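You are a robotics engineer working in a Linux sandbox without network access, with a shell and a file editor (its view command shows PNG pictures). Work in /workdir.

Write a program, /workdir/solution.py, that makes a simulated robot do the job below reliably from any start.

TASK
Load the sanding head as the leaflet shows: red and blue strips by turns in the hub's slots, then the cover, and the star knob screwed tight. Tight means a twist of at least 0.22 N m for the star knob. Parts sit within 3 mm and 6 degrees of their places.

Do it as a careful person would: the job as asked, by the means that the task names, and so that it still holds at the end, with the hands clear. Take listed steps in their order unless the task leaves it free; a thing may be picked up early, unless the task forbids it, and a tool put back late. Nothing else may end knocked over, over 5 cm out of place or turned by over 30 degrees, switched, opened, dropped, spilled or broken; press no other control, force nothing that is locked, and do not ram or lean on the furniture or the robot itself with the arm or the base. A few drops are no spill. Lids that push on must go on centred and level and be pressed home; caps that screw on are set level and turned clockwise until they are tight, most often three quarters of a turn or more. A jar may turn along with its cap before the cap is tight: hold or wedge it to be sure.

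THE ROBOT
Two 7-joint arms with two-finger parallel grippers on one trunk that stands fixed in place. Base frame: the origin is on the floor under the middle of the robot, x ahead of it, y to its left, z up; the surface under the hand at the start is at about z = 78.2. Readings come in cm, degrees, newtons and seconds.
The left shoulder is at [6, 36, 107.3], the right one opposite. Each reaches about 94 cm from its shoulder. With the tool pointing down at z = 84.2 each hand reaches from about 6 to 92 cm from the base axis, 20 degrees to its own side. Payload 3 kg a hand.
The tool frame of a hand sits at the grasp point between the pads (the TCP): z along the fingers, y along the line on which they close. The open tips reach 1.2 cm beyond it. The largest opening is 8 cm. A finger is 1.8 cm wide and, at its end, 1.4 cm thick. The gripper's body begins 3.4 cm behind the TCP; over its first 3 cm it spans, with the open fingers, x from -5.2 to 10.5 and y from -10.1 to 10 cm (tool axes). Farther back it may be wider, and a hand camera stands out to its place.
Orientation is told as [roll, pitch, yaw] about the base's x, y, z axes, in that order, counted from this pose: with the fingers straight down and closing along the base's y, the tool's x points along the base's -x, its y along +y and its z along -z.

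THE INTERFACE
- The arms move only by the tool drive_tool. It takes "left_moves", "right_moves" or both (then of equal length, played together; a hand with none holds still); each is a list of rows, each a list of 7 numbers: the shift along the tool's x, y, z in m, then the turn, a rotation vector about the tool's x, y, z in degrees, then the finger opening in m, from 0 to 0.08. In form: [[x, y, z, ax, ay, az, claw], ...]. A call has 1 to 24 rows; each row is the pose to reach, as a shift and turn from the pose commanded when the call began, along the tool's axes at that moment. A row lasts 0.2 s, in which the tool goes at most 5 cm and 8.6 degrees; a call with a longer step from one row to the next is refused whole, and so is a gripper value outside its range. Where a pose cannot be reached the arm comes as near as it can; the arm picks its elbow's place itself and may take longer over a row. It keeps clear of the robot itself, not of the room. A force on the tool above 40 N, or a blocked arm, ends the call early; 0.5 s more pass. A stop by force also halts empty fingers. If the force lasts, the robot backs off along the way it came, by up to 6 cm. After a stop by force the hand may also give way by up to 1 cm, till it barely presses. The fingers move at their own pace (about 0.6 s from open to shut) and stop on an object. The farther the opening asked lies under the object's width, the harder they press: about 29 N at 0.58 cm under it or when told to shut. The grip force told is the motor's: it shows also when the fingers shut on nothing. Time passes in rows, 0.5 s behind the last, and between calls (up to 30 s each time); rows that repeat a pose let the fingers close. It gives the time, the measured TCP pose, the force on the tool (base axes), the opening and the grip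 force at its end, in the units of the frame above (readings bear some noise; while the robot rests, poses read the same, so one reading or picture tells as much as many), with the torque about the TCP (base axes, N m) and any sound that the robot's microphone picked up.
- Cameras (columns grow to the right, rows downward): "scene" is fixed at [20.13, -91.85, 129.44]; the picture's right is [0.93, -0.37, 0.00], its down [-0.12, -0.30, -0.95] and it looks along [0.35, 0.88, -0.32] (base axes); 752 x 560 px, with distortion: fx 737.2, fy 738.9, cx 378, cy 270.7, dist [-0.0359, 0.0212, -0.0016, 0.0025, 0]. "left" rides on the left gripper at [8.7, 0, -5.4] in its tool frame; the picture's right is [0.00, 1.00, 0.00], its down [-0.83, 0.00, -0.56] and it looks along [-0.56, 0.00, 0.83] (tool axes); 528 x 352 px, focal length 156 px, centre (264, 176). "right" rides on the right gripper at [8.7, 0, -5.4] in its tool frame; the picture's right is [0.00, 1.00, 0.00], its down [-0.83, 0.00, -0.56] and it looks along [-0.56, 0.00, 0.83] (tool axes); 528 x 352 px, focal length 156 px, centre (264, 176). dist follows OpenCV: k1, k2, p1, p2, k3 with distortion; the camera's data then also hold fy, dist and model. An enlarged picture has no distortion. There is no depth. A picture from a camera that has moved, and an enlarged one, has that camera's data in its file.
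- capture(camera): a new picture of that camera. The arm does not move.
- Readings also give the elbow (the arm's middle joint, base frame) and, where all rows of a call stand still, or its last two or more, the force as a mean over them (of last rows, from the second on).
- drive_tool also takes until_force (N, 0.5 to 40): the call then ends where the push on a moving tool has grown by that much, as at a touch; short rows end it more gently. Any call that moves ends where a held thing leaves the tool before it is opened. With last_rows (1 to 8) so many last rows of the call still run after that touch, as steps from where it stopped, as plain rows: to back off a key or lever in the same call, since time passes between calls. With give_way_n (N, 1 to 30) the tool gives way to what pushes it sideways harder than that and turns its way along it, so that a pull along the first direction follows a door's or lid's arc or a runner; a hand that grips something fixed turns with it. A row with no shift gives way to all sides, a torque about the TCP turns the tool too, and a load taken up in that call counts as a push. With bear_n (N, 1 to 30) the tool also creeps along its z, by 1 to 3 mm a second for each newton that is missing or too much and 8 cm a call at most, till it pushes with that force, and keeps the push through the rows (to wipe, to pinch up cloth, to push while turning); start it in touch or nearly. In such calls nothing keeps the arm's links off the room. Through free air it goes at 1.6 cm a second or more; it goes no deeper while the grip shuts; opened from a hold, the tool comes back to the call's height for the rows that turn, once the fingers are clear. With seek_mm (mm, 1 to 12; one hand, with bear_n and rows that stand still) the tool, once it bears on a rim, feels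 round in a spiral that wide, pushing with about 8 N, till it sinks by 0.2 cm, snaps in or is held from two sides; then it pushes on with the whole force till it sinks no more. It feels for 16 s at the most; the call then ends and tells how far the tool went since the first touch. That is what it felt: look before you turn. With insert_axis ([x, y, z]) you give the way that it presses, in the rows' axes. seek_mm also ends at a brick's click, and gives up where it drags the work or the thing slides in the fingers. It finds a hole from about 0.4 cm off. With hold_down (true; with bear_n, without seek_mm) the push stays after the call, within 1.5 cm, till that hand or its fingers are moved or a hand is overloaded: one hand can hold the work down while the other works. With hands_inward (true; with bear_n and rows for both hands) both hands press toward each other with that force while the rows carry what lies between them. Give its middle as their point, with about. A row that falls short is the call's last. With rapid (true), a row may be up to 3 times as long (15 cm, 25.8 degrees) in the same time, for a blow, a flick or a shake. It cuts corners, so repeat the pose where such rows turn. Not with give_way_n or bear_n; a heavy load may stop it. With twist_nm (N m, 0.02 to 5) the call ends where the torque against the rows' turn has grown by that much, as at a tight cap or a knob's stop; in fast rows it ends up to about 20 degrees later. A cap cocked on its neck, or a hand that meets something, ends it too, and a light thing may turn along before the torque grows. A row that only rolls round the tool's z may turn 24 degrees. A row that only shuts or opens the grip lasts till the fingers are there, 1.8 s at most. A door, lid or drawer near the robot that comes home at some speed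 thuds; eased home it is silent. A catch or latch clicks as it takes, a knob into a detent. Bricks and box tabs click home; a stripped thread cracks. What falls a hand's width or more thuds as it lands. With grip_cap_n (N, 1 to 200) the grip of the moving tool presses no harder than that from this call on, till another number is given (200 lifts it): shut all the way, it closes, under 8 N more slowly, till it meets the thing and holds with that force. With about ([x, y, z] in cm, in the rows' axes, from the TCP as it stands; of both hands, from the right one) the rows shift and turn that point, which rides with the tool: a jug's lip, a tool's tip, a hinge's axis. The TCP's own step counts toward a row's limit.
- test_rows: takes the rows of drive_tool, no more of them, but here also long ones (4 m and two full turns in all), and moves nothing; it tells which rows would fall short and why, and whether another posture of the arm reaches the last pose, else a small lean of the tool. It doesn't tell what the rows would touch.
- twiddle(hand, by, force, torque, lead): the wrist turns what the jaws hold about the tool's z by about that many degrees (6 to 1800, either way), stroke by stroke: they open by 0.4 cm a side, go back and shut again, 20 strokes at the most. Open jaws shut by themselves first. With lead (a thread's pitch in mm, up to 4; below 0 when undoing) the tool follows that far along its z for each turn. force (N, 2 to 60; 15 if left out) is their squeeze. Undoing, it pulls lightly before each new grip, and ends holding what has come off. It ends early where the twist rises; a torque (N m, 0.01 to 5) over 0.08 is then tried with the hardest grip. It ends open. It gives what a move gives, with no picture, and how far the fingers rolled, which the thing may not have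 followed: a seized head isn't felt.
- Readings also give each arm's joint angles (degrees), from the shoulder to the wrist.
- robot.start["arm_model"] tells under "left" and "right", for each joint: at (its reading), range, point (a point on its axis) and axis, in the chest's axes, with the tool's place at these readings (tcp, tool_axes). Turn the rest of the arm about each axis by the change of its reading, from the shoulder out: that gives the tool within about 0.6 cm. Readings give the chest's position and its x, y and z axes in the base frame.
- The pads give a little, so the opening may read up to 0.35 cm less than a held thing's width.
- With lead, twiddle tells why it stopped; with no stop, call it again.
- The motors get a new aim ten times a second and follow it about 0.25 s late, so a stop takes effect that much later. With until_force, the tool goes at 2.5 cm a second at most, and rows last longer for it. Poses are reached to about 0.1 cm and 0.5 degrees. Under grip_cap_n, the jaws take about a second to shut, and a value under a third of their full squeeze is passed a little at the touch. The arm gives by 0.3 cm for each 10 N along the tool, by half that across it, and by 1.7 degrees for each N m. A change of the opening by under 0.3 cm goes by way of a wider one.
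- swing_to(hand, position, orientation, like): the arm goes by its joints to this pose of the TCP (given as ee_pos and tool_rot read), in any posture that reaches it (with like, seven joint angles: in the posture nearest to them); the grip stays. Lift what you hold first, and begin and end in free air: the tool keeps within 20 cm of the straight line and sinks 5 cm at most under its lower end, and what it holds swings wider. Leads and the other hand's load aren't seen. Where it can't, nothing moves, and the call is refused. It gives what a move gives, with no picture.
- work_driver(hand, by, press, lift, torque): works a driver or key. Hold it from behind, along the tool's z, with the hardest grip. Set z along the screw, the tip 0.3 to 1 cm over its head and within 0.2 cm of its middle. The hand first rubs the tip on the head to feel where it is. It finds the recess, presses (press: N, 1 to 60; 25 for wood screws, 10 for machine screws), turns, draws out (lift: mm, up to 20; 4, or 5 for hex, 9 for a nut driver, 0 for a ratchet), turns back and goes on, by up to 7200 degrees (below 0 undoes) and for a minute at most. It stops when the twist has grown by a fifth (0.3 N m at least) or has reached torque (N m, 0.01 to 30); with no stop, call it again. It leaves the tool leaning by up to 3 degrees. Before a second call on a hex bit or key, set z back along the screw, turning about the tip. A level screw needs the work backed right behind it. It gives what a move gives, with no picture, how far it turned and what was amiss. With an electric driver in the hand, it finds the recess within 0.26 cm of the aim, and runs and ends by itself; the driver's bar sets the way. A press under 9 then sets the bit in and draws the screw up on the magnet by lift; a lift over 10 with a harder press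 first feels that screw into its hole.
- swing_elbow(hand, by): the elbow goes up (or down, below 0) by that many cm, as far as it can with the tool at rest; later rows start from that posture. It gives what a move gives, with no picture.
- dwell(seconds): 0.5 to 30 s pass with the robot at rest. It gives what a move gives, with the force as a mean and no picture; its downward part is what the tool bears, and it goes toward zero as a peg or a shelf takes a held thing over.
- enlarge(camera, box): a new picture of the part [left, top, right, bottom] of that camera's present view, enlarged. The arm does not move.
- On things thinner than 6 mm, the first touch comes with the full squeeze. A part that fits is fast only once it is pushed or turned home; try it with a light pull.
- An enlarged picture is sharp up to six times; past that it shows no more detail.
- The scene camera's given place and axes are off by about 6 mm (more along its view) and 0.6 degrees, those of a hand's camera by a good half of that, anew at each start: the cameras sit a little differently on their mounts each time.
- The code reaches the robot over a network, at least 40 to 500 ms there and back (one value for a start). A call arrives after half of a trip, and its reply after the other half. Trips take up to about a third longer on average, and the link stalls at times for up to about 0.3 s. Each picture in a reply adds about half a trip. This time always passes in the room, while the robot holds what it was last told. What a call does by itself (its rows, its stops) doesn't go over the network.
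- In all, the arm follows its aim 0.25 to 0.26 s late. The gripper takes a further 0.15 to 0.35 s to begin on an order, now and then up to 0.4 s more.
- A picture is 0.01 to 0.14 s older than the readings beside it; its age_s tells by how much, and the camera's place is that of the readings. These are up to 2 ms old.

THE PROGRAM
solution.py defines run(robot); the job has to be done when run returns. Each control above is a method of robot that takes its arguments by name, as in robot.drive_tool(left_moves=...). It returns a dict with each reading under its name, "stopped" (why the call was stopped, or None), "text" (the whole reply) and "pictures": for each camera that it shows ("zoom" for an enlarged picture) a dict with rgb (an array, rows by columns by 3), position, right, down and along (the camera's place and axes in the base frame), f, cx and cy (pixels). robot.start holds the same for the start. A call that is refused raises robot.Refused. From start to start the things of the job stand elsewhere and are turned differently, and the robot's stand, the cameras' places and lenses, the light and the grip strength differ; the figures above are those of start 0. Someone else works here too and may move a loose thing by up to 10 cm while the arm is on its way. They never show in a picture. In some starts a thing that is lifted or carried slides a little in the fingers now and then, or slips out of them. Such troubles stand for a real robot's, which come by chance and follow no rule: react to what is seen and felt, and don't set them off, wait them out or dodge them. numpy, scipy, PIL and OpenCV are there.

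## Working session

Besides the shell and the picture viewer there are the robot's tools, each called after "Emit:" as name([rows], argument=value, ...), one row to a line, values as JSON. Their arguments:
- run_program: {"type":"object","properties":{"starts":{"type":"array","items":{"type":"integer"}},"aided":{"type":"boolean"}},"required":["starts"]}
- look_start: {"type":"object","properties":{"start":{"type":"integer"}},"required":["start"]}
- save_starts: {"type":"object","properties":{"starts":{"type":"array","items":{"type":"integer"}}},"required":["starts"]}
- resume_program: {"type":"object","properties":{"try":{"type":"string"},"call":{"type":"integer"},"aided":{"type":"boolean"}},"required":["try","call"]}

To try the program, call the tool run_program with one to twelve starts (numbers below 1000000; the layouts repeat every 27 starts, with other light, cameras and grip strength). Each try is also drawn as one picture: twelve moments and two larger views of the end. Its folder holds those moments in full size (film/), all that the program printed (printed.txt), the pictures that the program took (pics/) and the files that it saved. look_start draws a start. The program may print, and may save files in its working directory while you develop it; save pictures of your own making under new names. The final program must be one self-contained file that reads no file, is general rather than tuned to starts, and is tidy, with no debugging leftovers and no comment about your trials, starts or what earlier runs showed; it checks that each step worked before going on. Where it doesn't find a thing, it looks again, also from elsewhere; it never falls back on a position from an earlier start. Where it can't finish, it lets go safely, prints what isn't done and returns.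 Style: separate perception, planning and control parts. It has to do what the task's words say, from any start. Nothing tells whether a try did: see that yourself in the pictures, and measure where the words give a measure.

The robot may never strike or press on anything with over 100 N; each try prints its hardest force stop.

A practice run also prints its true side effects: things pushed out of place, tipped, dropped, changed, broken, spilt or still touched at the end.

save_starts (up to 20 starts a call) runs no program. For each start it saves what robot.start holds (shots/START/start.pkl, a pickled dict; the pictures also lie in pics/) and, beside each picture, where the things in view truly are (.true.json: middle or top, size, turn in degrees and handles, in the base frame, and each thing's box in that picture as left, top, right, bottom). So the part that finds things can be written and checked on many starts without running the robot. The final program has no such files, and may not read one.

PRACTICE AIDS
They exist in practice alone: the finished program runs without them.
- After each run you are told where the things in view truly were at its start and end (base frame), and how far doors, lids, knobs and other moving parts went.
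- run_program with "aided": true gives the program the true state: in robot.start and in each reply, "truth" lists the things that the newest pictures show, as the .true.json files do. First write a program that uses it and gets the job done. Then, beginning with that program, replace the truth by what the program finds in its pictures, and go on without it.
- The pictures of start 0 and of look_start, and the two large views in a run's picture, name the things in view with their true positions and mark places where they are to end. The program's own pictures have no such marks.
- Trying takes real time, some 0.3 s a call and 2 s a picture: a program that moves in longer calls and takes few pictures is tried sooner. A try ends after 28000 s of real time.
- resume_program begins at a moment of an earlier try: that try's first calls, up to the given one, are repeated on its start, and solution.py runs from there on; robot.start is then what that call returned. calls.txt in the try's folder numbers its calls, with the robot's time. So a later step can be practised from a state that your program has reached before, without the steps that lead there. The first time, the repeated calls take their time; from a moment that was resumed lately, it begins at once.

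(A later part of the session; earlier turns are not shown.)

```bash
cd /workdir && ls && cat build.sh lg.sh && wc -l src/*.py && cat src/c_planning.py
```

```text
bias.py
build.sh
cal0.py
cal1.py
cal2.py
col0.py
dev.py
drop.py
ed.py
fit0.py
fits.py
fix14.pkl
fix17.pkl
fix2.pkl
fix2b.pkl
fix3.pkl
hook.py
lay.py
lg.sh
lib0.py
lint.py
m.png
m2.png
m3.png
mc.py
mont.py
nopic.py
p1.txt
p2.txt
pics
res.py
resume.py
runs
shots
sol.py
solution.py
src
src_v1
src_v2
st0.py
start0
summ.py
t1.py
t10.py
t2.py
t3.py
t4.py
t5.py
t5a.txt
t5b.txt
t6.py
t7.py
t8.py
t9.py
truth.py
tune.py
x1.py
x2.py
x3.py
x4.py
x5.py
x6.py
x7.py
#!/bin/bash
cd /workdir; cat src/[a-e]_*.py > sol.py; cp sol.py solution.py; for f in "$@"; do cat $f >> solution.py; done
python lint.py
#!/bin/bash
# lg.sh run from to [pattern]
awk -F'[][ ]' -v a=$2 -v b=$3 '$2>=a && $2<=b' runs/$1/log.txt | grep -E "${4:-.}" | sed -E 's/ t[0-9]+ r[0-9]+\]/]/; s/ +/ /g; s/glide<//; s/stopped in row/STOP/; s/\((right|left) hand\): //; s/true yaw/T/' | cut -c1-${W:-170}
  307 src/a_models.py
  519 src/b_perception.py
  579 src/c_planning.py
  208 src/d_control.py
  434 src/e_job.py
 2047 total


# =============================================================================
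# Planning: what is known of the bench, and which hand moves which part how
# =============================================================================

# ---- What the arms reach -----------------------------------------------------

SIDES = ("left", "right")
SIGN = {"left": 1, "right": -1}
SHOULDERS = {side: np.array([6.0, 36.0 * SIGN[side], 107.3]) for side in SIDES}
UPPER_ARM, FOREARM, WRIST_OFFSET, HAND_LENGTH = 32.66, 39.28, 8.8, 20.7
FULL_REACH = UPPER_ARM + FOREARM + HAND_LENGTH + 1
FOREARM_CRANK = math.radians(12.1)
ROLL_MIDDLE, ROLL_LIMIT = 45.0, 150.0
CROSSING_LIMIT = 21.0        # how far a hand may go over to the side where the other one is parked
HOVER = 4.5                  # the hand looks at a part from this far above its grasp
DOWN = turn(Y, 180)          # the tool with its fingers down and its camera toward the robot

Posture = namedtuple("Posture", "wrist outward spare bend")


def posture(side, positions, axes):
    """How the arm stands, elbow up, with the TCP at these positions and the fingers along these axes."""
    forearm = flange = positions - HAND_LENGTH * axes - SHOULDERS[side]
    for _ in range(3):
        outward = unit(forearm - dot(forearm, axes)[..., None] * axes)
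        outward *= np.sign(dot(outward, flange))[..., None]
        wrist = flange - WRIST_OFFSET * outward
        span = norm(wrist, axis=-1)
        cosine = np.clip((FOREARM ** 2 + span ** 2 - UPPER_ARM ** 2) / (2 * FOREARM * span), -1, 1)
        dip = (np.arccos(cosine) - np.arcsin(wrist[..., 2] / span) + FOREARM_CRANK)[..., None]
        forearm = unit(wrist * (1, 1, 0)) * np.cos(dip) - Z * np.sin(dip)
    bend = np.degrees(np.arctan2(dot(forearm, outward), dot(forearm, axes)))
    return Posture(wrist + SHOULDERS[side], outward, UPPER_ARM + FOREARM - span, bend)


def posture_at(side, tools):
    return posture(side, tools[..., :3, 3], tools[..., :3, 2])


def roll_of(side, tools):
    """How far the last joint is turned from the middle of its range; clockwise from above is positive."""
    outward = posture_at(side, tools).outward
    angle = np.degrees(np.arctan2(dot(outward, tools[..., :3, 1]), -dot(outward, tools[..., :3, 0])))
    return wrapped(angle - ROLL_MIDDLE * SIGN[side])


def within_reach(side, position, axis, roll):
    """The tool at a position with this roll, its fingers leaning outward from `axis` if the reach needs that."""
    outward = unit((position - SHOULDERS[side]) * (1, 1, 0))
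    axes = unit(axis + np.linspace(0, 0.9, 91)[:, None] * outward)
    postures = posture(side, position, axes)
    least = np.argmax(postures.spare >= min(1.0, postures.spare.max()))
    x, z = -postures.outward[least], axes[least]
    return frame(position, np.column_stack([x, np.cross(z, x), z])) @ turn(Z, roll + ROLL_MIDDLE * SIGN[side])


def eased(side, tool):
    """The tool pose, leaning outward if the reach needs that."""
    if posture_at(side, tool).spare > 0.1:
        return tool
    return within_reach(side, tool[:3, 3], tool[:3, 2], roll_of(side, tool))


def nearer_side(position):
    return min(SIDES, key=lambda side: norm(position - SHOULDERS[side]))


def reachable(position):
    return norm(position - SHOULDERS[nearer_side(position)]) < FULL_REACH


# ---- What is in the way ------------------------------------------------------

FINGER_SKIN, HAND_SKIN = FINGER.skin(0.3), HAND.skin(1.0)
HEAD_UNDERSIDE = np.concatenate([round_about(-SLOT_DEPTH * Z, 8.0), round_about((BENCH_Z - HUB_TOP_Z) * Z, 6.0)])
WRIST_SKIN = np.array([-6.5 * tip[:3, 2] for tip in directions(12, 90)])


def finger_points(tool, opening):
    return np.concatenate([apply(tool @ pose, FINGER_SKIN) for pose in finger_poses(opening)])


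def body_points(tool, wrist):
    return np.concatenate([apply(tool, HAND_SKIN), wrist + WRIST_SKIN])


def backed_off(tool, distance):
    """The tool drawn back from a part: as nearly upward as the part between the pads allows."""
    closing = tool[:3, 1]
    return frame(distance * unit(Z - closing[2] * closing)) @ tool


class Obstacles:
    """A relief with three margins: for fingers at work, for the hand at work, and for travel.

    `failures` are tool poses at which something went wrong before.
    """

    def __init__(self, relief, failures=()):
        self.tight, self.near, self.wide = (relief.widened(margin) for margin in (0.2, 0.6, 1.6))
        self.failures = failures

    def lift_to_travel(self, side, tool, opening, load=None):
        """How far the hand and its load have to rise to be well clear."""
        points = [finger_points(tool, opening), body_points(tool, posture_at(side, tool).wrist)]
        if load:
            points.append(apply(tool @ load.pose, PART_SKINS[load.look]))
        return max(0.0, self.wide.overlap(np.concatenate(points)) + 1.0)


def route(side, start, goal, opening, load, obstacles):
    """Tool poses that lead up, across and down to the goal, with the last joint within its range."""
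    ends = np.array([np.r_[pose[:2, 3], pose[:3, 2], roll_of(side, pose)] for pose in (start, goal)])
    count = 2 + int(max(norm(ends[1, :2] - ends[0, :2]) / 3, abs(ends[1, 5] - ends[0, 5]) / 6))
    level = max(start[2, 3], goal[2, 3])
    for _ in range(4):
        across = [within_reach(side, np.r_[step[:2], level], unit(step[2:5]), step[5])
                  for step in np.linspace(*ends, count)]
        lift = max(obstacles.lift_to_travel(side, pose, opening, load) for pose in across)
        if lift < 0.1:
            break
        level += lift
    climbs, sinks = (int(level > pose[2, 3] + 1.5) for pose in (start, goal))      # repeats keep the corners sharp
    return across[:1] * climbs + across + across[-1:] * sinks + [goal]


def parking_pose(side, tool=DOWN):
    """Out of the other arm's way, with a roll not far from that of this tool pose."""
    position = np.array([42, 50 * SIGN[side], BENCH_Z + 26])
    return within_reach(side, position, -Z, np.clip(roll_of(side, tool), -60, 60))


def viewpoints(side, target, obstacles):
    """Three tool poses from which the hand's camera sees a point closely, from different sides."""
    poses = []
    for roll, aside in ((-105, 3), (0, -4), (105, 3)):
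        pose = within_reach(side, np.r_[target[:2], max(target[2] + 7, BENCH_Z + 11)], -Z, roll)
        position = apply(pose, aside * Y)
        for _ in range(3):
            pose = within_reach(side, position, -Z, roll)
            position = position + obstacles.lift_to_travel(side, pose, 8.0) * Z
        poses.append(pose)
    return poses


def survey_poses(side, middle):
    """Six tool poses from which the hand's camera sees its half of the bench round a point."""
    near = [(-10, y, 21, 0) for y in (32, 20, 8)]
    far = [(3, y, 23, -15) for y in (8, 20, 32)]
    poses = [frame((middle[0] + x, middle[1] + y * SIGN[side], BENCH_Z + z)) @ turn(Y, pitch) @ DOWN
             for x, y, z, pitch in far + near]
    return [eased(side, pose) for pose in poses]


# ---- What is known of the bench ----------------------------------------------

# `depth` is how far a part sinks into a seat or place, `leeway` how far short of that it may be let go,
# and `button` the point at which it can be pressed home.
Seat = namedtuple("Seat", "look pose depth leeway button")
Place = namedtuple("Place", "poses depth leeway seat", defaults=(0.0, 0.0, None))

SEATS = [Seat(BLUE if slot % 2 else RED, slot_seat(slot), SLOT_DEPTH, 3.0, (0.3, 0, STRIP_HEIGHT / 2))
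         for slot in range(SLOTS)]
SEATS += [Seat(METAL, COVER_SEAT, STUD_HEIGHT, 0.0, (2.9, 0, -0.4)),
          Seat(BLACK, KNOB_SEAT, STUD_HEIGHT - COVER_HEIGHT, 0.7, None)]
COVER, KNOB = SLOTS, SLOTS + 1
OPEN_GROUND = 20.0           # this far before the hub both hands have room to lean


def spins(step):
    return np.array([turn(Z, angle) for angle in range(0, 360, step)])


STRIP_FLIPS = np.array([np.eye(4), turn(X, 180)])
SYMMETRIES = {RED: STRIP_FLIPS, BLUE: STRIP_FLIPS, METAL: spins(15), BLACK: spins(60)}

# How a part can be left on the bench: attitude, step of the headings worth trying, and leeway.
STRIP_RESTS = [(turn(X, 90), 45, 1.2), (np.eye(4), 90, 0.0), (turn(Y, 90), 90, 0.0), (turn(Y, -90), 90, 0.0)]
RESTS = {RED: STRIP_RESTS, BLUE: STRIP_RESTS, METAL: [(np.eye(4), 360, 1.2), (turn(X, 78), 45, 0.0)],
         BLACK: [(np.eye(4), 360, 0.0), (turn(X, 59), 45, 0.3), (turn(X, 90), 45, 0.0)]}


def in_pocket(thing):
    return thing.look in (RED, BLUE) and abs(thing.pose[2, 2]) > 0.97 and abs(thing.position[2] - POCKET_Z) < 0.4


class Bench:
    """The hub, the boards, the loose and the fitted parts, and the heights of all else."""

    def __init__(self):
        self.hub = None
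        self.middle = None           # where the hub was found
        self.boards, self.loose, self.pockets, self.failures = [], [], [], []
        self.fitted = {}             # seat number: its part's pose in the hub's frame
        self.clutter = Relief()

    def fitted_part(self, seat):
        return part(SEATS[seat].look, self.hub.pose @ self.fitted[seat])

    def proud(self, seat):
        """How far above home a fitted part stands."""
        return self.fitted[seat][2, 3] - SEATS[seat].pose[2, 3]

    def things(self, but=None):
        """All known things, save the one that stands where `but` does."""
        things = [self.hub] + self.boards + self.loose + [self.fitted_part(seat) for seat in self.fitted]
        return [thing for thing in things
                if thing and not (but and thing.shape is but.shape and norm(thing.position - but.position) < 0.1)]

    def obstacles(self, but=None):
        return Obstacles(self.clutter.widened(0.6).including(self.things(but)), self.failures)

    def overhung(self, thing):
        """Whether a part lies under a fitted one, so that it cannot be lifted straight up."""
        points = apply(thing.pose, PART_SKINS[thing.look])
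        roof = Relief().including(map(self.fitted_part, self.fitted))
        return bool((roof.height(points[points[:, 2] < HUB_TOP_Z - SLOT_DEPTH - 0.2]) > BENCH_Z + 1).any())

    def open_seats(self, look):
        return [number for number, seat in enumerate(SEATS) if seat.look == look and number not in self.fitted]

    def loose_parts(self, look):
        return [thing for thing in self.loose if thing.look == look]

    def missing(self, look):
        return len(self.open_seats(look)) > len(self.loose_parts(look))

    def add(self, thing):
        """Note a part that was found: as fitted if it stands in an open seat, else as loose."""
        self.clutter = self.clutter.without([thing])
        for number in self.open_seats(thing.look):
            for pose in inv(self.hub.pose) @ thing.pose @ SYMMETRIES[thing.look]:
                offset = inv(SEATS[number].pose) @ pose
                aligned = offset[2, 2] > 0.995 and (number >= SLOTS or offset[0, 0] > 0.98)
                if aligned and norm(offset[:2, 3]) < 0.5 and -0.5 < offset[2, 3] < SEATS[number].depth - 0.25:
                    self.fitted[number] = pose
                    return
        self.loose.append(thing)

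    def note_pocket(self, thing):
        if in_pocket(thing) and all(norm(pose[:3, 3] - thing.position) > 2 for pose in self.pockets):
            self.pockets.append(frame((*thing.position[:2], POCKET_Z)) @ turn(Z, heading(thing.pose[:3, 0])))

    def seat_place(self, number):
        seat = SEATS[number]
        poses = self.hub.pose @ seat.pose @ (STRIP_FLIPS if number < SLOTS else spins(15))
        return Place(poses, seat.depth, seat.leeway, number)

    def stopovers(self, look, obstacles):
        """Free places where a part can be set down, to be taken up by another grasp or the other hand."""
        places = []
        if look in (RED, BLUE):
            places += [Place(pose @ STRIP_FLIPS, POCKET_DEPTH) for pose in self.pockets
                       if all(norm(thing.position - pose[:3, 3]) > (4.2 if in_pocket(thing) else 7.0)
                              for thing in self.loose)]
        spots = lattice(self.middle[0] - OPEN_GROUND - (0, 5), [0, -8, 8, -16, 16], [BENCH_Z])
        patch = lattice(range(-3, 4), range(-3, 4), [0.1])
        free = [spot for spot in spots if obstacles.wide.overlap(spot + patch) < 0]
        for spot, (attitude, step, leeway) in itertools.product(free[:2], RESTS[look]):
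            middle = frame(spot - part(look, attitude).corners[:, 2].min() * Z)
            places += [Place(middle @ spin @ attitude @ SYMMETRIES[look], 0.0, leeway) for spin in spins(step)]
        return places


# ---- How a part can be held --------------------------------------------------

# The tool's pose is in the part's frame; `grazing` fingers go on down until they touch what the part lies on.
Grasp = namedtuple("Grasp", "tool width opening cost grazing", defaults=(False,))

MAKESHIFT = 7.0              # the cost of grasps that serve only to take up a fallen part


def lowest_tip(attitude):
    """From the TCP to the middle of the fingertips' lowest edge."""
    corners = apply(attitude, lattice(both(0.88), [0], [1.17]))
    return corners[corners[:, 2] < corners[:, 2].min() + 0.01].mean(0)


def strip_grasps():
    for down in (DOWN, turn(Z, 180) @ DOWN):
        by_ends = turn(Z, 90) @ down
        for lean, (x, z, cost) in itertools.product(range(-40, 41, 5), ((0.4, 1.6, 0.0), (1.3, 1.9, 0.7))):
            yield Grasp(frame((x, 0, z)) @ turn(Y, lean) @ down, 0.65, 1.7, cost)
        for lean in range(-60, 61, 5):
            yield Grasp(frame(2.05 * Z) @ turn(X, lean) @ by_ends, 5.15, 6.1, 3.0)
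        for bearing, lean in itertools.product(range(-90, 91, 30), range(-45, 46, 15)):
            yield Grasp(turn(Y, bearing) @ frame(2.4 * Z) @ turn(Y, lean) @ down, 0.7, 1.8, MAKESHIFT)
        for edge, lean in itertools.product((-90, 90), range(-60, 61, 10)):
            yield Grasp(turn(Y, edge) @ frame(2.2 * Z) @ turn(X, lean) @ by_ends, 4.85, 5.8, MAKESHIFT)
        for face in (-90, 90):
< truncated lines 369-372 >
...t, True)
            for x, lean in itertools.product((-1.2, 0.2, 1.6), range(-80, 81, 10)):
                tool = turn(Y, lean) @ down
                yield Grasp(frame(x * X) @ turn(X, face) @ frame(-lowest_tip(tool)) @ tool, 4.85, 5.8, MAKESHIFT, True)


def cover_grasps():
    for lean in range(-35, 36, 5):
        tool = turn(Y, lean) @ DOWN
        yield Grasp(frame((-0.18 - lowest_tip(tool)[2]) * Z) @ tool, 2.75, 4.2, 0.0)
    for lean in range(-180, 180, 6):
        yield Grasp(frame(-0.6 * Z) @ turn(Y, lean) @ frame(0.6 * Z) @ DOWN, 7.3, 8.0, 5.0)


def knob_grasps():
    leans = [*range(-170, -90, 10), *range(-90, 90, 5), *range(90, 181, 10)]
    for lean, (spin, width, cost) in itertools.product(leans, ((0, 3.5, 0.0), (30, 4.0, 1.0))):
        back = 0.2 if abs(lean) <= 90 else 0.8
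        yield Grasp(frame(0.7 * Z) @ turn(Z, spin) @ turn(Y, lean) @ frame(back * Z) @ DOWN, width, 5.4, cost)
    for lean, spin in itertools.product(range(-60, 61, 10), (0, 30)):       # by the stem
        tool = turn(Z, spin) @ turn(Y, lean) @ DOWN
        yield Grasp(turn(X, 180) @ frame((0.1 - lowest_tip(tool)[2]) * Z) @ tool, 1.9, 3.8, 3.0)


GRASPS = {RED: list(strip_grasps()), METAL: list(cover_grasps()), BLACK: list(knob_grasps())}
GRASPS[BLUE] = GRASPS[RED]
SCREWING = Grasp(frame(0.9 * Z) @ DOWN, 3.5, 6.0, 0.0)
STROKE = 180                 # how far the knob is turned at each grip
BY_STUD = Grasp(frame(1.65 * Z) @ DOWN, 0.8, 3.0, 0.0)       # in the hub's frame


def pose_costs(side, tools, openings, rise, leeway, obstacles):
    """How awkward each tool pose is; infinite where the arm does not reach or the hand has no room."""
    low, high = posture_at(side, tools), posture_at(side, raised(tools, rise))
    spare, roll = np.minimum(low.spare, high.spare), np.abs(roll_of(side, tools))
    lean = np.degrees(np.arccos(np.clip(-tools[..., 2, 2], -1, 1)))
    crossing = np.maximum(-SIGN[side] * tools[..., 1, 3], -SIGN[side] * low.wrist[..., 1])
    costs = np.minimum(lean ** 2 / 400, lean / 15) + 3 * np.exp(-spare) + np.exp(-spare / 10) + (roll / 140) ** 8
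    costs += np.clip((25 - low.bend) / 10, 0, None)         # a straight wrist makes the roll unsure
    costs[(lean > 70) | (spare < 0.1) | (crossing > CROSSING_LIMIT)] = np.inf
    costs[(roll > ROLL_LIMIT) | (np.maximum(roll, 3 * lean) > 7 * low.bend)] = np.inf
    for failure in obstacles.failures:
        alike = np.abs(tools[..., :3, 1] @ failure[:3, 1]) * (tools[..., :3, 2] @ failure[:3, 2]) > 0.93
        costs += 3.0 * alike * (norm(tools[..., :3, 3] - failure[:3, 3], axis=-1) < 2)
    for index in map(tuple, np.argwhere(np.isfinite(costs))):
        tool = tools[index]
        fingers, body = finger_points(tool, openings[index[-1]]), body_points(tool, low.wrist[index])
        lift = max(0.0, obstacles.tight.overlap(fingers))
        shifts = [(backed_off(tool, distance) - tool)[:3, 3] for distance in (1, 2.5, HOVER) if abs(tool[2, 1]) > 0.1]
        if lift <= leeway and all(obstacles.near.overlap(body + shift) + 0.4 < lift for shift in [0] + shifts) \
                and all(obstacles.tight.overlap(fingers + shift) < lift for shift in shifts):
            costs[index] += np.clip(obstacles.wide.overlap(body) + 1.0 - lift, 0, 2)
        else:
            costs[index] = np.inf
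    return costs


def cheapest(tools, opening, rise, leeway, obstacles, extra):
    """The best hand and tool pose, with `extra` costs for each hand and pose; None if there is none."""
    costs = extra + np.array([pose_costs(side, tools, [opening] * len(tools), rise, leeway, obstacles)
                              for side in SIDES])
    side, index = np.unravel_index(costs.argmin(), costs.shape)
    return (SIDES[side], tools[index]) if np.isfinite(costs.min()) else None


def pressing_pose(bench, seat):
    """The hand and the tool pose with which a shut finger holds a fitted part down at home."""
    button = bench.hub.pose @ SEATS[seat].pose @ frame(SEATS[seat].button)
    attitudes = np.array([spin @ turn(Y, lean) @ DOWN for spin in spins(15) for lean in range(-30, 31, 10)])
    tools = np.array([button @ frame(-lowest_tip(attitude)) @ attitude @ frame(-0.7 * Y) for attitude in attitudes])
    askew = 3 * np.abs(attitudes[:, 0, 1])
    return cheapest(tools, 0.0, bench.proud(seat) + 1, 0.45, bench.obstacles(but=bench.fitted_part(seat)), askew)


def screwing_pose(bench):
    """The hand and the tool pose that hold the threaded knob along its axis, with room to roll on by a stroke."""
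    knob = bench.fitted_part(KNOB)
    upright = frame((*bench.hub.position[:2], knob.position[2])) @ turn(Z, heading(knob.pose[:3, 0]))
    tools = upright @ SYMMETRIES[BLACK] @ SCREWING.tool
    rolls = np.array([(roll_of(side, tools) + STROKE / 2) / 50 for side in SIDES])
    return cheapest(tools, SCREWING.opening, 0.0, 0.0, bench.obstacles(but=knob), rolls ** 4)


# ---- Which hand takes which part, how, and where to --------------------------

Move = namedtuple("Move", "side thing start grasp place goal")
Drag = namedtuple("Drag", "side thing tool shift")
Carry = namedtuple("Carry", "side tool grasp shift")

HANDLING_COST = 6.0
HOPELESS = 1e4


class Access:
    """For each hand and grasp: the cheapest of a place's poses, and its cost."""

    def __init__(self, grasps, place, obstacles):
        tools = place.poses[:, None] @ np.array([grasp.tool for grasp in grasps])
        openings = [grasp.opening for grasp in grasps]
        costs = np.array([pose_costs(side, tools, openings, max(place.depth + 3.0, HOVER), place.leeway, obstacles)
                          for side in SIDES])
        self.place, self.costs, self.choice = place, costs.min(1), costs.argmin(1)

    def pose(self, way):
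        return self.place.poses[self.choice[way]]


def access_to(bench, thing, grasps, obstacles=None):
    place = Place(thing.pose @ SYMMETRIES[thing.look], POCKET_DEPTH)
    access = Access(grasps, place, obstacles or bench.obstacles(but=thing))
    access.costs[:, [grasp.grazing and abs(thing.pose[2, 1]) < 0.3 for grasp in grasps]] = np.inf
    if bench.overhung(thing):
        access.costs[:] = np.inf
    return access


def graspable(bench, thing, obstacles):
    return np.isfinite(access_to(bench, thing, GRASPS[thing.look], obstacles).costs).any()


def ordinary_grasps(look):
    return [grasp for grasp in GRASPS[look] if grasp.cost < MAKESHIFT]


def useful_grasps(bench, look):
    """The ordinary grasps, and the best makeshift ones for each strip that is out of its pocket."""
    grasps = ordinary_grasps(look)
    makeshift = [grasp for grasp in GRASPS[look] if grasp.cost >= MAKESHIFT]
    for thing in bench.loose_parts(look):
        if makeshift and not in_pocket(thing):
            costs = access_to(bench, thing, makeshift).costs.min(0)
            grasps += [makeshift[k] for k in np.argsort(costs)[:30] if np.isfinite(costs[k])]
    return grasps


def first_moves(bench, look):
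    """For each loose part that can be brought to a seat, the first move of its way there; the cheapest first."""
    grasps, things, obstacles = useful_grasps(bench, look), bench.loose_parts(look), bench.obstacles()
    fixed = HANDLING_COST + np.array([grasp.cost for grasp in grasps])
    starts = [access_to(bench, thing, grasps) for thing in things]
    seats = [Access(grasps, bench.seat_place(number), obstacles) for number in bench.open_seats(look)]

    def distances(sources, targets):
        return np.array([[norm((a.place.poses[0] - b.place.poses[0])[:3, 3]) for b in targets] for a in sources])

    def hops(sources, targets):
        costs = [[(a.costs + b.costs + fixed).min() for b in targets] for a in sources]
        return costs + distances(sources, targets) / 30

    def ways(stopovers):
        """Gives each part a seat; a part with no way gets the nearest, which so stays open beside it."""
        targets = seats + stopovers
        onward = np.where(np.eye(len(targets), len(seats)), 0, np.inf)          # by target and seat
        if stopovers:
            links = hops(stopovers, targets)[:, :, None]
            for _ in range(3):
                onward[len(seats):] = (links + onward).min(1)
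        totals = hops(starts, targets)[:, :, None] + onward                     # by part, first target and seat
        pairs = linear_sum_assignment(np.minimum(totals.min(1), HOPELESS + 3 * distances(starts, seats)))
        return [(totals[k, :, seat].min(), k, targets[totals[k, :, seat].argmin()]) for k, seat in zip(*pairs)]

    plans = ways([])
    if max(plans)[0] > 2.5 * HANDLING_COST:
        plans = ways([Access(grasps, place, obstacles) for place in bench.stopovers(look, obstacles)])
    for cost, k, target in sorted(plans):
        if np.isfinite(cost):
            way = np.unravel_index((starts[k].costs + target.costs + fixed).argmin(), target.costs.shape)
            yield Move(SIDES[way[0]], things[k], starts[k].pose(way), grasps[way[1]], target.place, target.pose(way))


def helpful_shifts(bench, thing):
    """Level shifts that bring a part to where it can be taken up, or else into more open ground; the best first."""
    obstacles = bench.obstacles(but=thing)
    crowding = Relief(cv2.GaussianBlur(np.minimum(obstacles.wide.heights, HUB_TOP_Z), (0, 0), 4.5 / Relief.CELL))
    body = apply(thing.pose, 0.8 * PART_SKINS[thing.look])
    ground = bench.clutter.including([bench.hub] + bench.boards + [t for t in bench.loose if t is not thing])

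    def blocked(shift):
        return np.mean(ground.height(body + shift) > body[:, 2] + 0.35)

    def awkwardness(shift):
        place = thing.position + shift
        stretch = norm(place - SHOULDERS[nearer_side(place)]) - 0.9 * FULL_REACH
        return crowding.height(place) + 0.04 * abs(place[0] - bench.middle[0] + OPEN_GROUND) + max(0.0, stretch)

    shifts = [np.r_[polar(length, angle), 0] for length in (2.5, 5.0) for angle in range(0, 360, 15)]
    free = [shift for shift in shifts if max(blocked(share * shift) for share in (0.3, 0.6, 1)) < blocked(0) + 0.02]
    free.sort(key=awkwardness)
    if not graspable(bench, thing, obstacles):
        yield from (shift for shift in free if graspable(bench, thing.at(frame(shift) @ thing.pose), obstacles))
    yield from (shift for shift in free if awkwardness(shift) < awkwardness(0) - 0.02)


def drag_clear(bench, thing):
    """A way to draw a part that cannot be taken up into the open, with shut fingers pressed on it; or None."""
    obstacles, top = bench.obstacles(but=thing), Relief().including([thing])
    spots = thing.position + lattice((-1.7, 0, 1.7), (-1.7, 0, 1.7), [0])
    tools = [frame(spot - lowest_tip(attitude)) @ attitude for spot in spots[top.height(spots) > BENCH_Z + 0.1]
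             for attitude in (spin @ turn(Y, lean) @ DOWN for spin in spins(15) for lean in range(-60, 61, 10))]
    if not tools:
        return None
    tools = np.array([raised(tool, top.overlap(finger_points(tool, 0.0))) for tool in tools])
    off_centre = norm(tools[:, :2] @ (0, 0, 1.17, 1) - thing.position[:2], axis=1) / 2

    def costs_at(side, poses):
        return pose_costs(side, poses, np.zeros(len(poses)), 2.0, 0.0, obstacles)

    at_start = {side: costs_at(side, tools) + off_centre for side in SIDES}
    for shift in helpful_shifts(bench, thing) if np.isfinite(list(at_start.values())).any() else ():
        options = []
        for side, costs in at_start.items():
            best = np.argsort(costs)[:min(150, np.isfinite(costs).sum())]
            along = sum(costs_at(side, frame(share * shift) @ tools[best]) for share in (0.25, 0.5, 0.75, 1))
            options += [(cost, side, k) for cost, k in zip(costs[best] + along / 4, best) if np.isfinite(cost)]
        if options:
            _, side, k = min(options)
            return Drag(side, thing, tools[k], shift)
    return None


def carry_head(bench, goal):
    """A way to carry the head, by its stud or by the knob, just over the bench to a new position; or None."""
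    if KNOB in bench.fitted:
        handles, grasp = bench.fitted_part(KNOB).pose @ SYMMETRIES[BLACK], SCREWING
    elif COVER not in bench.fitted:
        handles, grasp = bench.hub.pose @ spins(15), BY_STUD
    else:
        return None
    shift = goal - bench.hub.position
    obstacles = Obstacles(bench.clutter.including(bench.boards + bench.loose), bench.failures)
    underside = bench.hub.position + HEAD_UNDERSIDE
    leading = underside[HEAD_UNDERSIDE @ shift > 0]
    stations = [underside + shift + 0.2 * Z] + [leading + share * shift + Z for share in np.linspace(0.1, 1, 10)]
    if obstacles.near.overlap(np.concatenate(stations)) > 0:
        return None
    tools = np.concatenate([handles @ grasp.tool @ turn(Y, lean) for lean in range(-20, 21, 10)])
    at_goal = np.array([pose_costs(side, frame(shift) @ tools, [grasp.opening] * len(tools), HOVER, 0.0, obstacles)
                        for side in SIDES])
    way = cheapest(tools, grasp.opening, HOVER, 0.0, obstacles, at_goal)
    return way and Carry(*way, grasp, shift)


def make_room(bench, thing):
    """A way to carry the head away from a part that it shuts in; or None."""
    def distance(position):
        return norm((position - thing.position)[:2])

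    goals = [bench.middle + np.r_[polar(length, angle), 0] for length in (5, 10, 15) for angle in range(0, 360, 10)]
    goals = sorted((goal for goal in goals if distance(goal) > distance(bench.hub.position) + 3), key=distance)
    carry = next(filter(None, (carry_head(bench, goal) for goal in reversed(goals))), None)
    if carry:
        later = copy.copy(bench)
        later.hub = bench.hub.at(frame(carry.shift) @ bench.hub.pose)
        if any(first_moves(later, thing.look)) or drag_clear(later, thing):
            return carry
    return None


def soon_shut_in(bench, thing):
    """Whether no hand could take a part up any more once the slots are filled."""
    later = copy.copy(bench)
    later.fitted = {slot: SEATS[slot].pose for slot in range(SLOTS)}
    return np.isinf(access_to(later, thing, ordinary_grasps(thing.look)).costs).all()


def next_action(bench, looks):
    """What to do next for the loose parts of these looks, or None.

    The looks take their turns in order, but parts that have fallen or would be shut in go first, while there is room.
    """
    looks = [look for look in looks if bench.open_seats(look) and bench.loose_parts(look)]
    moves = {look: {move.thing: move for move in first_moves(bench, look)} for look in looks}

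    def options():
        for thing in itertools.chain(*map(bench.loose_parts, looks)):
            if not in_pocket(thing):
                yield moves[thing.look].get(thing) or drag_clear(bench, thing)
            elif soon_shut_in(bench, thing):
                yield moves[thing.look].get(thing)
        for look in looks:
            yield from moves[look].values()
            yield from (make_room(bench, thing) for thing in bench.loose_parts(look))

    return next(filter(None, options()), None)
```

```bash
cd /workdir && cat src/e_job.py
```

```text
# =============================================================================
# The job
# =============================================================================

STAGES = ((RED, BLUE), (METAL,), (BLACK,))
WORK_RADIUS = 40.0           # the parts are laid out within about this distance of the hub
STRAY_RADIUS = 20.0          # a lost part is sought first within this distance of where it was
SEATED = 0.2                 # a part this close above its seat counts as home
TIGHT_NM, AIMED_NM = 0.4, 0.6        # taken as tight, and aimed at: over the 0.22 asked, as the wrist reads roughly


class DeadEnd(Exception):
    """The job cannot be finished."""


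class Job:
    def __init__(self, robot):
        self.robot = robot
        self.arms = {side: Arm(robot, side) for side in SIDES}
        self.bench = Bench()
        self.busy_side = SIDES[0]
        self.lost_at = {}            # look: where a part of it went missing
        self.false_leads = []        # (look, place) at which a close look found nothing
        self.hub_lost = False
        self.twist = 0.0

    # ---- Arms ----------------------------------------------------------------

    def park(self, arm):
        if gap(arm.pose, parking_pose(arm.side))[0] > 2:
            arm.travel(parking_pose(arm.side, arm.pose), self.bench.obstacles())
            if arm.elbow[2] < SHOULDERS[arm.side][2] + 24:
                arm.raise_elbow()

    def engage(self, side):
        """The arm on this side, with the other one out of its way."""
        self.busy_side = side
        for arm in self.arms.values():
            if arm.side != side:
                self.park(arm)
        return self.arms[side]

    def sides(self, first=None):
        return sorted(SIDES, key=lambda side: side != (first or self.busy_side))

    # ---- Finding things --------------------------------------------------------

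    def close_views(self, side, point, radius):
        arm, obstacles = self.engage(side), self.bench.obstacles()
        poses = viewpoints(side, point, obstacles)
        for pose in poses[::-1] if roll_of(side, arm.pose) > 0 else poses:
            arm.travel(pose, obstacles, FULL_OPENING)
            yield arm.look(round_about(point, radius))

    def wide_views(self, middle, sides):
        views, obstacles = [], self.bench.obstacles()
        for side in sides:
            arm = self.engage(side)
            for pose in survey_poses(side, middle):
                arm.travel(pose, obstacles, FULL_OPENING)
                views.append(arm.look())
        return views

    def calibrate_on_hub(self, side):
        """Measure the hub and the error of this hand's camera together; tells whether the hub is there."""
        middle, sightings = self.bench.hub.position, []
        for view in self.close_views(side, middle, 5.5):
            hub, fit = best_fit(hub_guesses([view], middle[:2] - 3, middle[:2] + 3, 10, 1), [view], [], LEVEL)
            if fit.outline < 0.6:
                return False
            sightings.append((view, hub))
        self.arms[side].mount_error, self.bench.hub = calibrate(sightings)
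        return True

    def find_hub(self):
        views = [View(self.robot.start["pictures"][side]) for side in SIDES]
        for ahead in (None, 60, 72, 50):
            if ahead:
                views = self.wide_views((ahead, 0), self.sides())
            for guess in hub_guesses(views, (40, -40), (90, 40), 5, 2):
                self.bench.hub = guess
                if all(self.calibrate_on_hub(side) for side in self.sides()):
                    self.bench.middle = self.bench.hub.position
                    return
        raise DeadEnd("the hub was not found")

    def find_hub_again(self):
        bench = self.bench
        last = bench.hub
        views = self.wide_views(last.position, self.sides()[:1])
        guesses = hub_guesses(views, last.position[:2] - 12, last.position[:2] + 12, 5, 2)
        for guess in guesses + [last]:
            bench.hub = last.at(frame(guess.position, last.pose[:3, :3]))
            if self.track_hub(list(self.close_views(self.busy_side, guess.position, 6.5))):
                return
        raise Setback("the hub was not found again")

    def survey(self):
        """Find the strips, the boards, the cover and the knob, and the heights of all else."""
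        bench = self.bench
        views = self.wide_views(bench.middle, self.sides())
        bench.loose = standing_strips(views, bench.hub)
        bench.boards = boards_under(bench.loose, bench.hub)
        bench.clutter = relief_from(views).without(bench.things())
        for look in (METAL, BLACK, RED, BLUE):
            self.seek(look, views, bench.middle, WORK_RADIUS)
        bench.boards = boards_under([thing for thing in bench.loose if in_pocket(thing)], bench.hub)
        bench.clutter = bench.clutter.tidied(bench.things())

    def examine(self, look, place, side):
        """Look closely for a part near a place."""
        thing = recognise(look, list(self.close_views(side, place, 6.0)), self.bench.things(), place)
        if thing:
            self.bench.add(thing)
        else:
            self.false_leads.append((look, place))

    def seek(self, look, views, near, radius):
        """Look closely wherever the wide views hint at a missing part, first within a radius of a point."""
        bench = self.bench
        if not bench.missing(look):
            return
        middle = bench.middle[:2]
        heights = BENCH_Z + np.array([0.6, 1.4, 2.4, 3.5, 5.0, 7.0, 9.3])
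        leads = likely_places(look, views, bench.things(), bench.clutter, middle - (36, 50), middle + (22, 50), heights)

        def promise(lead):
            score, place = lead
            tried = sum(kind == look and norm((place - other)[:2]) < 4 for kind, other in self.false_leads)
            return score / (1 + (norm((place - near)[:2]) / radius) ** 4) / (1 + 4 * tried)

        for _, place in sorted((lead for lead in leads if reachable(lead[1])), key=promise, reverse=True)[:3]:
            if bench.missing(look):
                self.examine(look, place, nearer_side(place))

    def search(self, look, near, radius, shifts=(0,)):
        """Find a missing part by new wide views, taken from so far ahead of the hub."""
        for shift, side in itertools.product(shifts, self.sides(nearer_side(near - self.bench.middle * Y))):
            if self.bench.missing(look):
                self.seek(look, self.wide_views(self.bench.middle + shift * X, [side]), near, radius)

    # ---- Keeping track -----------------------------------------------------------

    def track_hub(self, views, extra=()):
        """Bring the hub's pose up to date from views of its face, or of the cover on it; tells whether it is there."""
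        bench = self.bench
        mark = bench.fitted_part(COVER) if COVER in bench.fitted else bench.hub
        seen, fit = track(mark, views, bench.things(but=mark) + list(extra), (1, 1, 0.03, 0.1, 0.1, 5), SHOVED)
        self.hub_lost = fit.outline < 0.6
        if not self.hub_lost:
            yaw = heading((seen if mark is bench.hub else bench.hub).pose[:3, 0])
            bench.hub = bench.hub.at(frame((*seen.position[:2], HUB_TOP_Z)) @ turn(Z, yaw))
        return not self.hub_lost

    def track_load(self, arm, view):
        """Bring the held part's pose in the fingers up to date."""
        seen, fit = track(arm.held, [view], self.bench.things(), (0.3, 0.05, 0.3, 0.3, 1.0, 0.3), SLID, arm.pose)
        if convincing(fit):
            arm.load = seen.at(inv(arm.pose) @ seen.pose)

    def check_seat(self, number, views):
        """Note whether a seat holds its part, and how far above home it stands."""
        bench, seat = self.bench, SEATS[number]
        bench.fitted.pop(number, None)
        homes = bench.seat_place(number).poses[:4 if number == KNOB else 1]
        guesses = [part(seat.look, raised(home, height)) for home in homes for height in np.arange(0, seat.depth, 0.6)]
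        seen, fit = best_fit(guesses, views, bench.things(), (0.03, 0.03, 0.5, 0.3, 0.3, 10 if number == KNOB else 2))
        if convincing(fit):
            bench.fitted[number] = inv(bench.hub.pose) @ seen.pose

    def inspect_head(self, seats):
        """Check these seats from three sides."""
        views = list(self.close_views(self.busy_side, self.bench.hub.position, 8.5))
        if not self.track_hub(views):
            raise Setback("the hub is not where it was")
        for number in seats:
            self.check_seat(number, views)

    def inspect_seat(self, arm, number):
        """Check a seat from where the hand is, and from three sides unless that shows all to be well."""
        bench = self.bench
        home = part(SEATS[number].look, bench.hub.pose @ SEATS[number].pose)
        self.check_seat(number, [arm.look(np.concatenate([home.corners, home.corners + 2.5 * Z]))])
        if number not in bench.fitted or bench.proud(number) > SEATED:
            bench.fitted.setdefault(number, SEATS[number].pose)
            self.inspect_head([number])

    # ---- Taking a part up and putting it down --------------------------------------

    def sight(self, arm, thing):
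        """The loose part as the hand sees it from above."""
        axes = frame(thing.position) @ turn(Z, heading(arm.pose[:3, 1]))
        view = arm.look(np.concatenate([thing.corners + shift for shift in round_about(0, 0.7)]))
        seen, fit = track(thing, [view], self.bench.things(), (1, 1, 0.03, 0.3, 2, 15), SHOVED, axes)
        if not convincing(fit):
            raise Setback(f"the {NAMES[thing.look]} is not where it was")
        return seen.at(frame(seen.position, thing.pose[:3, :3])) if thing.look == METAL else seen

    def close_on(self, arm, tool, grasp, name):
        """From above, bring the fingers round a part and shut them."""
        stages = (2.8, 0.5), (0.4, 0.45), (-0.55 if grasp.grazing else 0.0, 0.15)
        arm.feel([(backed_off(tool, distance), pace) for distance, pace in stages], 4.0)
        arrived = arm.pose[2, 3] < tool[2, 3] + 0.3
        if arrived:
            arm.open_to(0.0)
        if not arrived or abs(arm.width - grasp.width) > 0.35:
            arm.let_go(grasp.opening)
            raise Setback(f"the fingers did not close on the {name}")

    def pick(self, arm, move):
        thing = self.sight(arm, move.thing.at(move.start))
        self.bench.note_pocket(thing)
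        self.close_on(arm, thing.pose @ move.grasp.tool, move.grasp, NAMES[thing.look])
        in_hand = inv(move.grasp.tool)
        in_hand[[0, 2], 3] = (inv(arm.pose) @ thing.pose)[[0, 2], 3]      # the pads centre and square it
        arm.load = thing.at(in_hand)
        arm.rise(2.4)

    def aim(self, arm, place, goal):
        """Look at the held part and at the hub; gives the part's goal, which moves with the hub if it is a seat."""
        hub = self.bench.hub
        if place.seat is None:
            self.track_load(arm, arm.look(arm.held.corners))
            return goal
        view = arm.look(np.concatenate([arm.held.corners, round_about(hub.position, 3.7)]))
        self.track_load(arm, view)
        if not self.track_hub([view], [arm.held]):
            raise Setback("the hub is not where it was")
        return self.bench.hub.pose @ inv(hub.pose) @ goal

    def put(self, arm, place, goal):
        """Bring the held part into a place, as deep as the fingers allow."""
        obstacles = self.bench.obstacles()
        for _ in range(3):
            above = raised(goal @ inv(arm.load.pose), place.depth + 1.0)
            arm.travel(raised(above, obstacles.lift_to_travel(arm.side, above, arm.width)), obstacles)
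            goal = self.aim(arm, place, goal)
            home = goal @ inv(arm.load.pose)
            short = np.clip(obstacles.tight.overlap(finger_points(home, arm.width + 1.0)), 0, place.leeway)
            went_in = arm.insert(home, place.depth, short)
            if arm.holds_fast() if place.seat == KNOB else went_in:
                return
            arm.rise(home[2, 3] + place.depth + 1.0 - arm.pose[2, 3])
        raise Setback(f"the {NAMES[arm.load.look]} did not go into its place")

    def set_down(self, arm):
        """Lower whatever the hand holds until it rests, and let go."""
        if arm.load:
            arm.feel([(raised(arm.pose, BENCH_Z - arm.pose[2, 3]), 0.3)], 3.0)
        if arm.width > arm.opening + 0.3:
            arm.let_go(min(arm.width + 1.0, FULL_OPENING))

    def put_back(self, arm, move):
        """Return a held part to where it was taken from."""
        try:
            self.put(arm, Place(move.start[None], POCKET_DEPTH * in_pocket(move.thing), 0.5), move.start)
        except Setback as setback:
            print(f"Setback: {setback}.")
        self.set_down(arm)

    def transfer(self, move):
        """Take a part to its seat or to a stopover."""
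        bench, look, seat = self.bench, move.thing.look, move.place.seat
        arm = self.engage(move.side)
        try:
            arm.travel(backed_off(move.start @ move.grasp.tool, HOVER), bench.obstacles(), move.grasp.opening)
            bench.loose.remove(move.thing)
            self.pick(arm, move)
            self.put(arm, move.place, move.goal)
        except Setback:
            if arm.load or arm.opening:
                bench.failures.append((move.goal if arm.load else move.start) @ move.grasp.tool)
            if arm.load:
                self.put_back(arm, move)
            raise
        finally:
            self.lost_at[look] = arm.pose[:3, 3]
        if seat is None:
            bench.loose.append(move.thing.at(move.goal))
            arm.let_go(move.grasp.opening)
        else:
            bench.fitted[seat] = inv(bench.hub.pose) @ arm.held.pose
            arm.let_go(move.grasp.opening)
            self.inspect_seat(arm, seat)

    def drag(self, plan):
        """Draw a fallen part into the open, and see how it then lies."""
        bench, look = self.bench, plan.thing.look
        arm, place = self.engage(plan.side), plan.thing.position + plan.shift
        bench.failures.append(plan.tool)         # should the part stay, the next try takes another way
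        arm.travel(raised(plan.tool, 2.0), bench.obstacles(), 0.0)
        bench.loose.remove(plan.thing)
        self.lost_at[look] = place
        if arm.feel([(raised(plan.tool, -1.0), 0.15)], 2.0) and arm.pose[2, 3] < plan.tool[2, 3] + 0.5:
            arm.drag(plan.shift)
        arm.withdraw()
        self.examine(look, place, arm.side)

    def carry(self, plan):
        """Lift the head just off the bench and set it down elsewhere."""
        bench, arm = self.bench, self.engage(plan.side)
        bench.failures.append(plan.tool)
        arm.travel(raised(plan.tool, HOVER), bench.obstacles(), plan.grasp.opening)
        self.close_on(arm, plan.tool, plan.grasp, "head")
        try:
            arm.carry(plan.shift)
        finally:
            bench.hub = bench.hub.at(frame((arm.pose - plan.tool)[:3, 3] * (1, 1, 0)) @ bench.hub.pose)
            arm.let_go(plan.grasp.opening)
            self.inspect_head(list(bench.fitted))

    # ---- Bringing fitted parts home ------------------------------------------------

    def press_home(self, number):
        """Push down a part that sticks above its seat."""
        bench = self.bench
        way = pressing_pose(bench, number)
        if way is None:
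            raise DeadEnd(f"no hand can press the {NAMES[SEATS[number].look]} home")
        arm, tool = self.engage(way[0]), way[1]
        bench.failures.append(tool)
        arm.travel(raised(tool, bench.proud(number) + 1.0), bench.obstacles(), 0.0)
        arm.feel([(raised(tool, -0.3), 0.25)], 12.0)
        arm.withdraw()
        self.inspect_head([number])

    def screw_tight(self):
        """Run the threaded knob down on the cover and tighten it."""
        bench = self.bench
        way = screwing_pose(bench)
        if way is None:
            raise DeadEnd("no hand can turn the star knob")
        arm, tool = self.engage(way[0]), way[1]
        bench.failures.append(tool)
        arm.travel(eased(arm.side, raised(tool, 2.5)), bench.obstacles(), SCREWING.opening)
        try:
            if arm.feel([(eased(arm.side, raised(tool, 1.2)), 0.3), (tool, 0.2)], 4.0):
                raise Setback("the fingers met something beside the star knob")
            if arm.spin_down(tool, max(0.0, bench.proud(KNOB))):
                self.twist = max(self.twist, arm.tighten(AIMED_NM))
        finally:
            arm.let_go(SCREWING.opening)
        self.inspect_head([KNOB])

    # ---- All in order ----------------------------------------------------------------

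    def is_home(self, number):
        fitted = number in self.bench.fitted and self.bench.proud(number) <= SEATED
        return fitted and (number != KNOB or self.twist >= TIGHT_NM)

    def advance(self, looks):
        """Take the next step with the parts of these looks; tells whether there was one."""
        bench = self.bench
        for number in sorted(bench.fitted):
            if SEATS[number].look in looks and not self.is_home(number):
                self.screw_tight() if number == KNOB else self.press_home(number)
                return True
        for look in looks:
            if look in self.lost_at:
                self.search(look, self.lost_at.pop(look), STRAY_RADIUS)
        action = next_action(bench, looks)
        if action:
            {Move: self.transfer, Drag: self.drag, Carry: self.carry}[type(action)](action)
        return action is not None

    def take_stock(self, looks):
        """Forget where the loose parts of these looks lie, and look for them in the head and all over the bench."""
        bench = self.bench
        self.inspect_head([number for look in looks for number in bench.open_seats(look)])
        for look in looks:
            bench.loose = [thing for thing in bench.loose if thing.look != look]
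            self.search(look, bench.middle, WORK_RADIUS, shifts=(4, -14, -5))

    def return_head(self):
        """Put the head back where it stood, if it was carried aside and has a handle."""
        bench = self.bench
        plan = norm(bench.hub.position - bench.middle) > 2.5 and carry_head(bench, bench.middle)
        if plan:
            self.carry(plan)

    def complete(self, looks):
        """Bring all parts of these looks home, and look the head over."""
        seats = [number for number, seat in enumerate(SEATS) if seat.look in looks]
        stock_takings = returns = 0
        for _ in range(4 * len(seats) + 15):
            try:
                if self.hub_lost:
                    self.find_hub_again()
                if all(map(self.is_home, seats)):
                    returns += 1
                    if returns <= 3:
                        self.return_head()
                    self.inspect_head(seats)
                    if all(map(self.is_home, seats)):
                        return
                elif not self.advance(looks):
                    if stock_takings == 2:
                        break
                    stock_takings += 1
                    self.take_stock(looks)
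            except Setback as setback:
                print(f"Setback: {setback}.")
        raise DeadEnd("no way was found to go on")

    def work(self):
        self.find_hub()
        self.survey()
        for looks in STAGES:
            self.complete(looks)

    def finish(self):
        """Take the hands away, and tell how the job stands."""
        for side in self.sides():
            try:
                self.set_down(self.arms[side])
                self.park(self.arms[side])
            except Setback as setback:
                print(f"Setback: {setback}.")
        undone = [NAMES[seat.look] + (f" in slot {number + 1}" if number < SLOTS else "")
                  for number, seat in enumerate(SEATS) if not self.is_home(number)]
        print("Not done: " + ", ".join(undone) + "." if undone else
              f"Done: all parts are home, and the star knob is tightened to {self.twist:.2f} N m.")


def run(robot):
    job = Job(robot)
    try:
        job.work()
    except (DeadEnd, Setback) as reason:
        print(f"Giving up: {reason}.")
    finally:
        job.finish()
```

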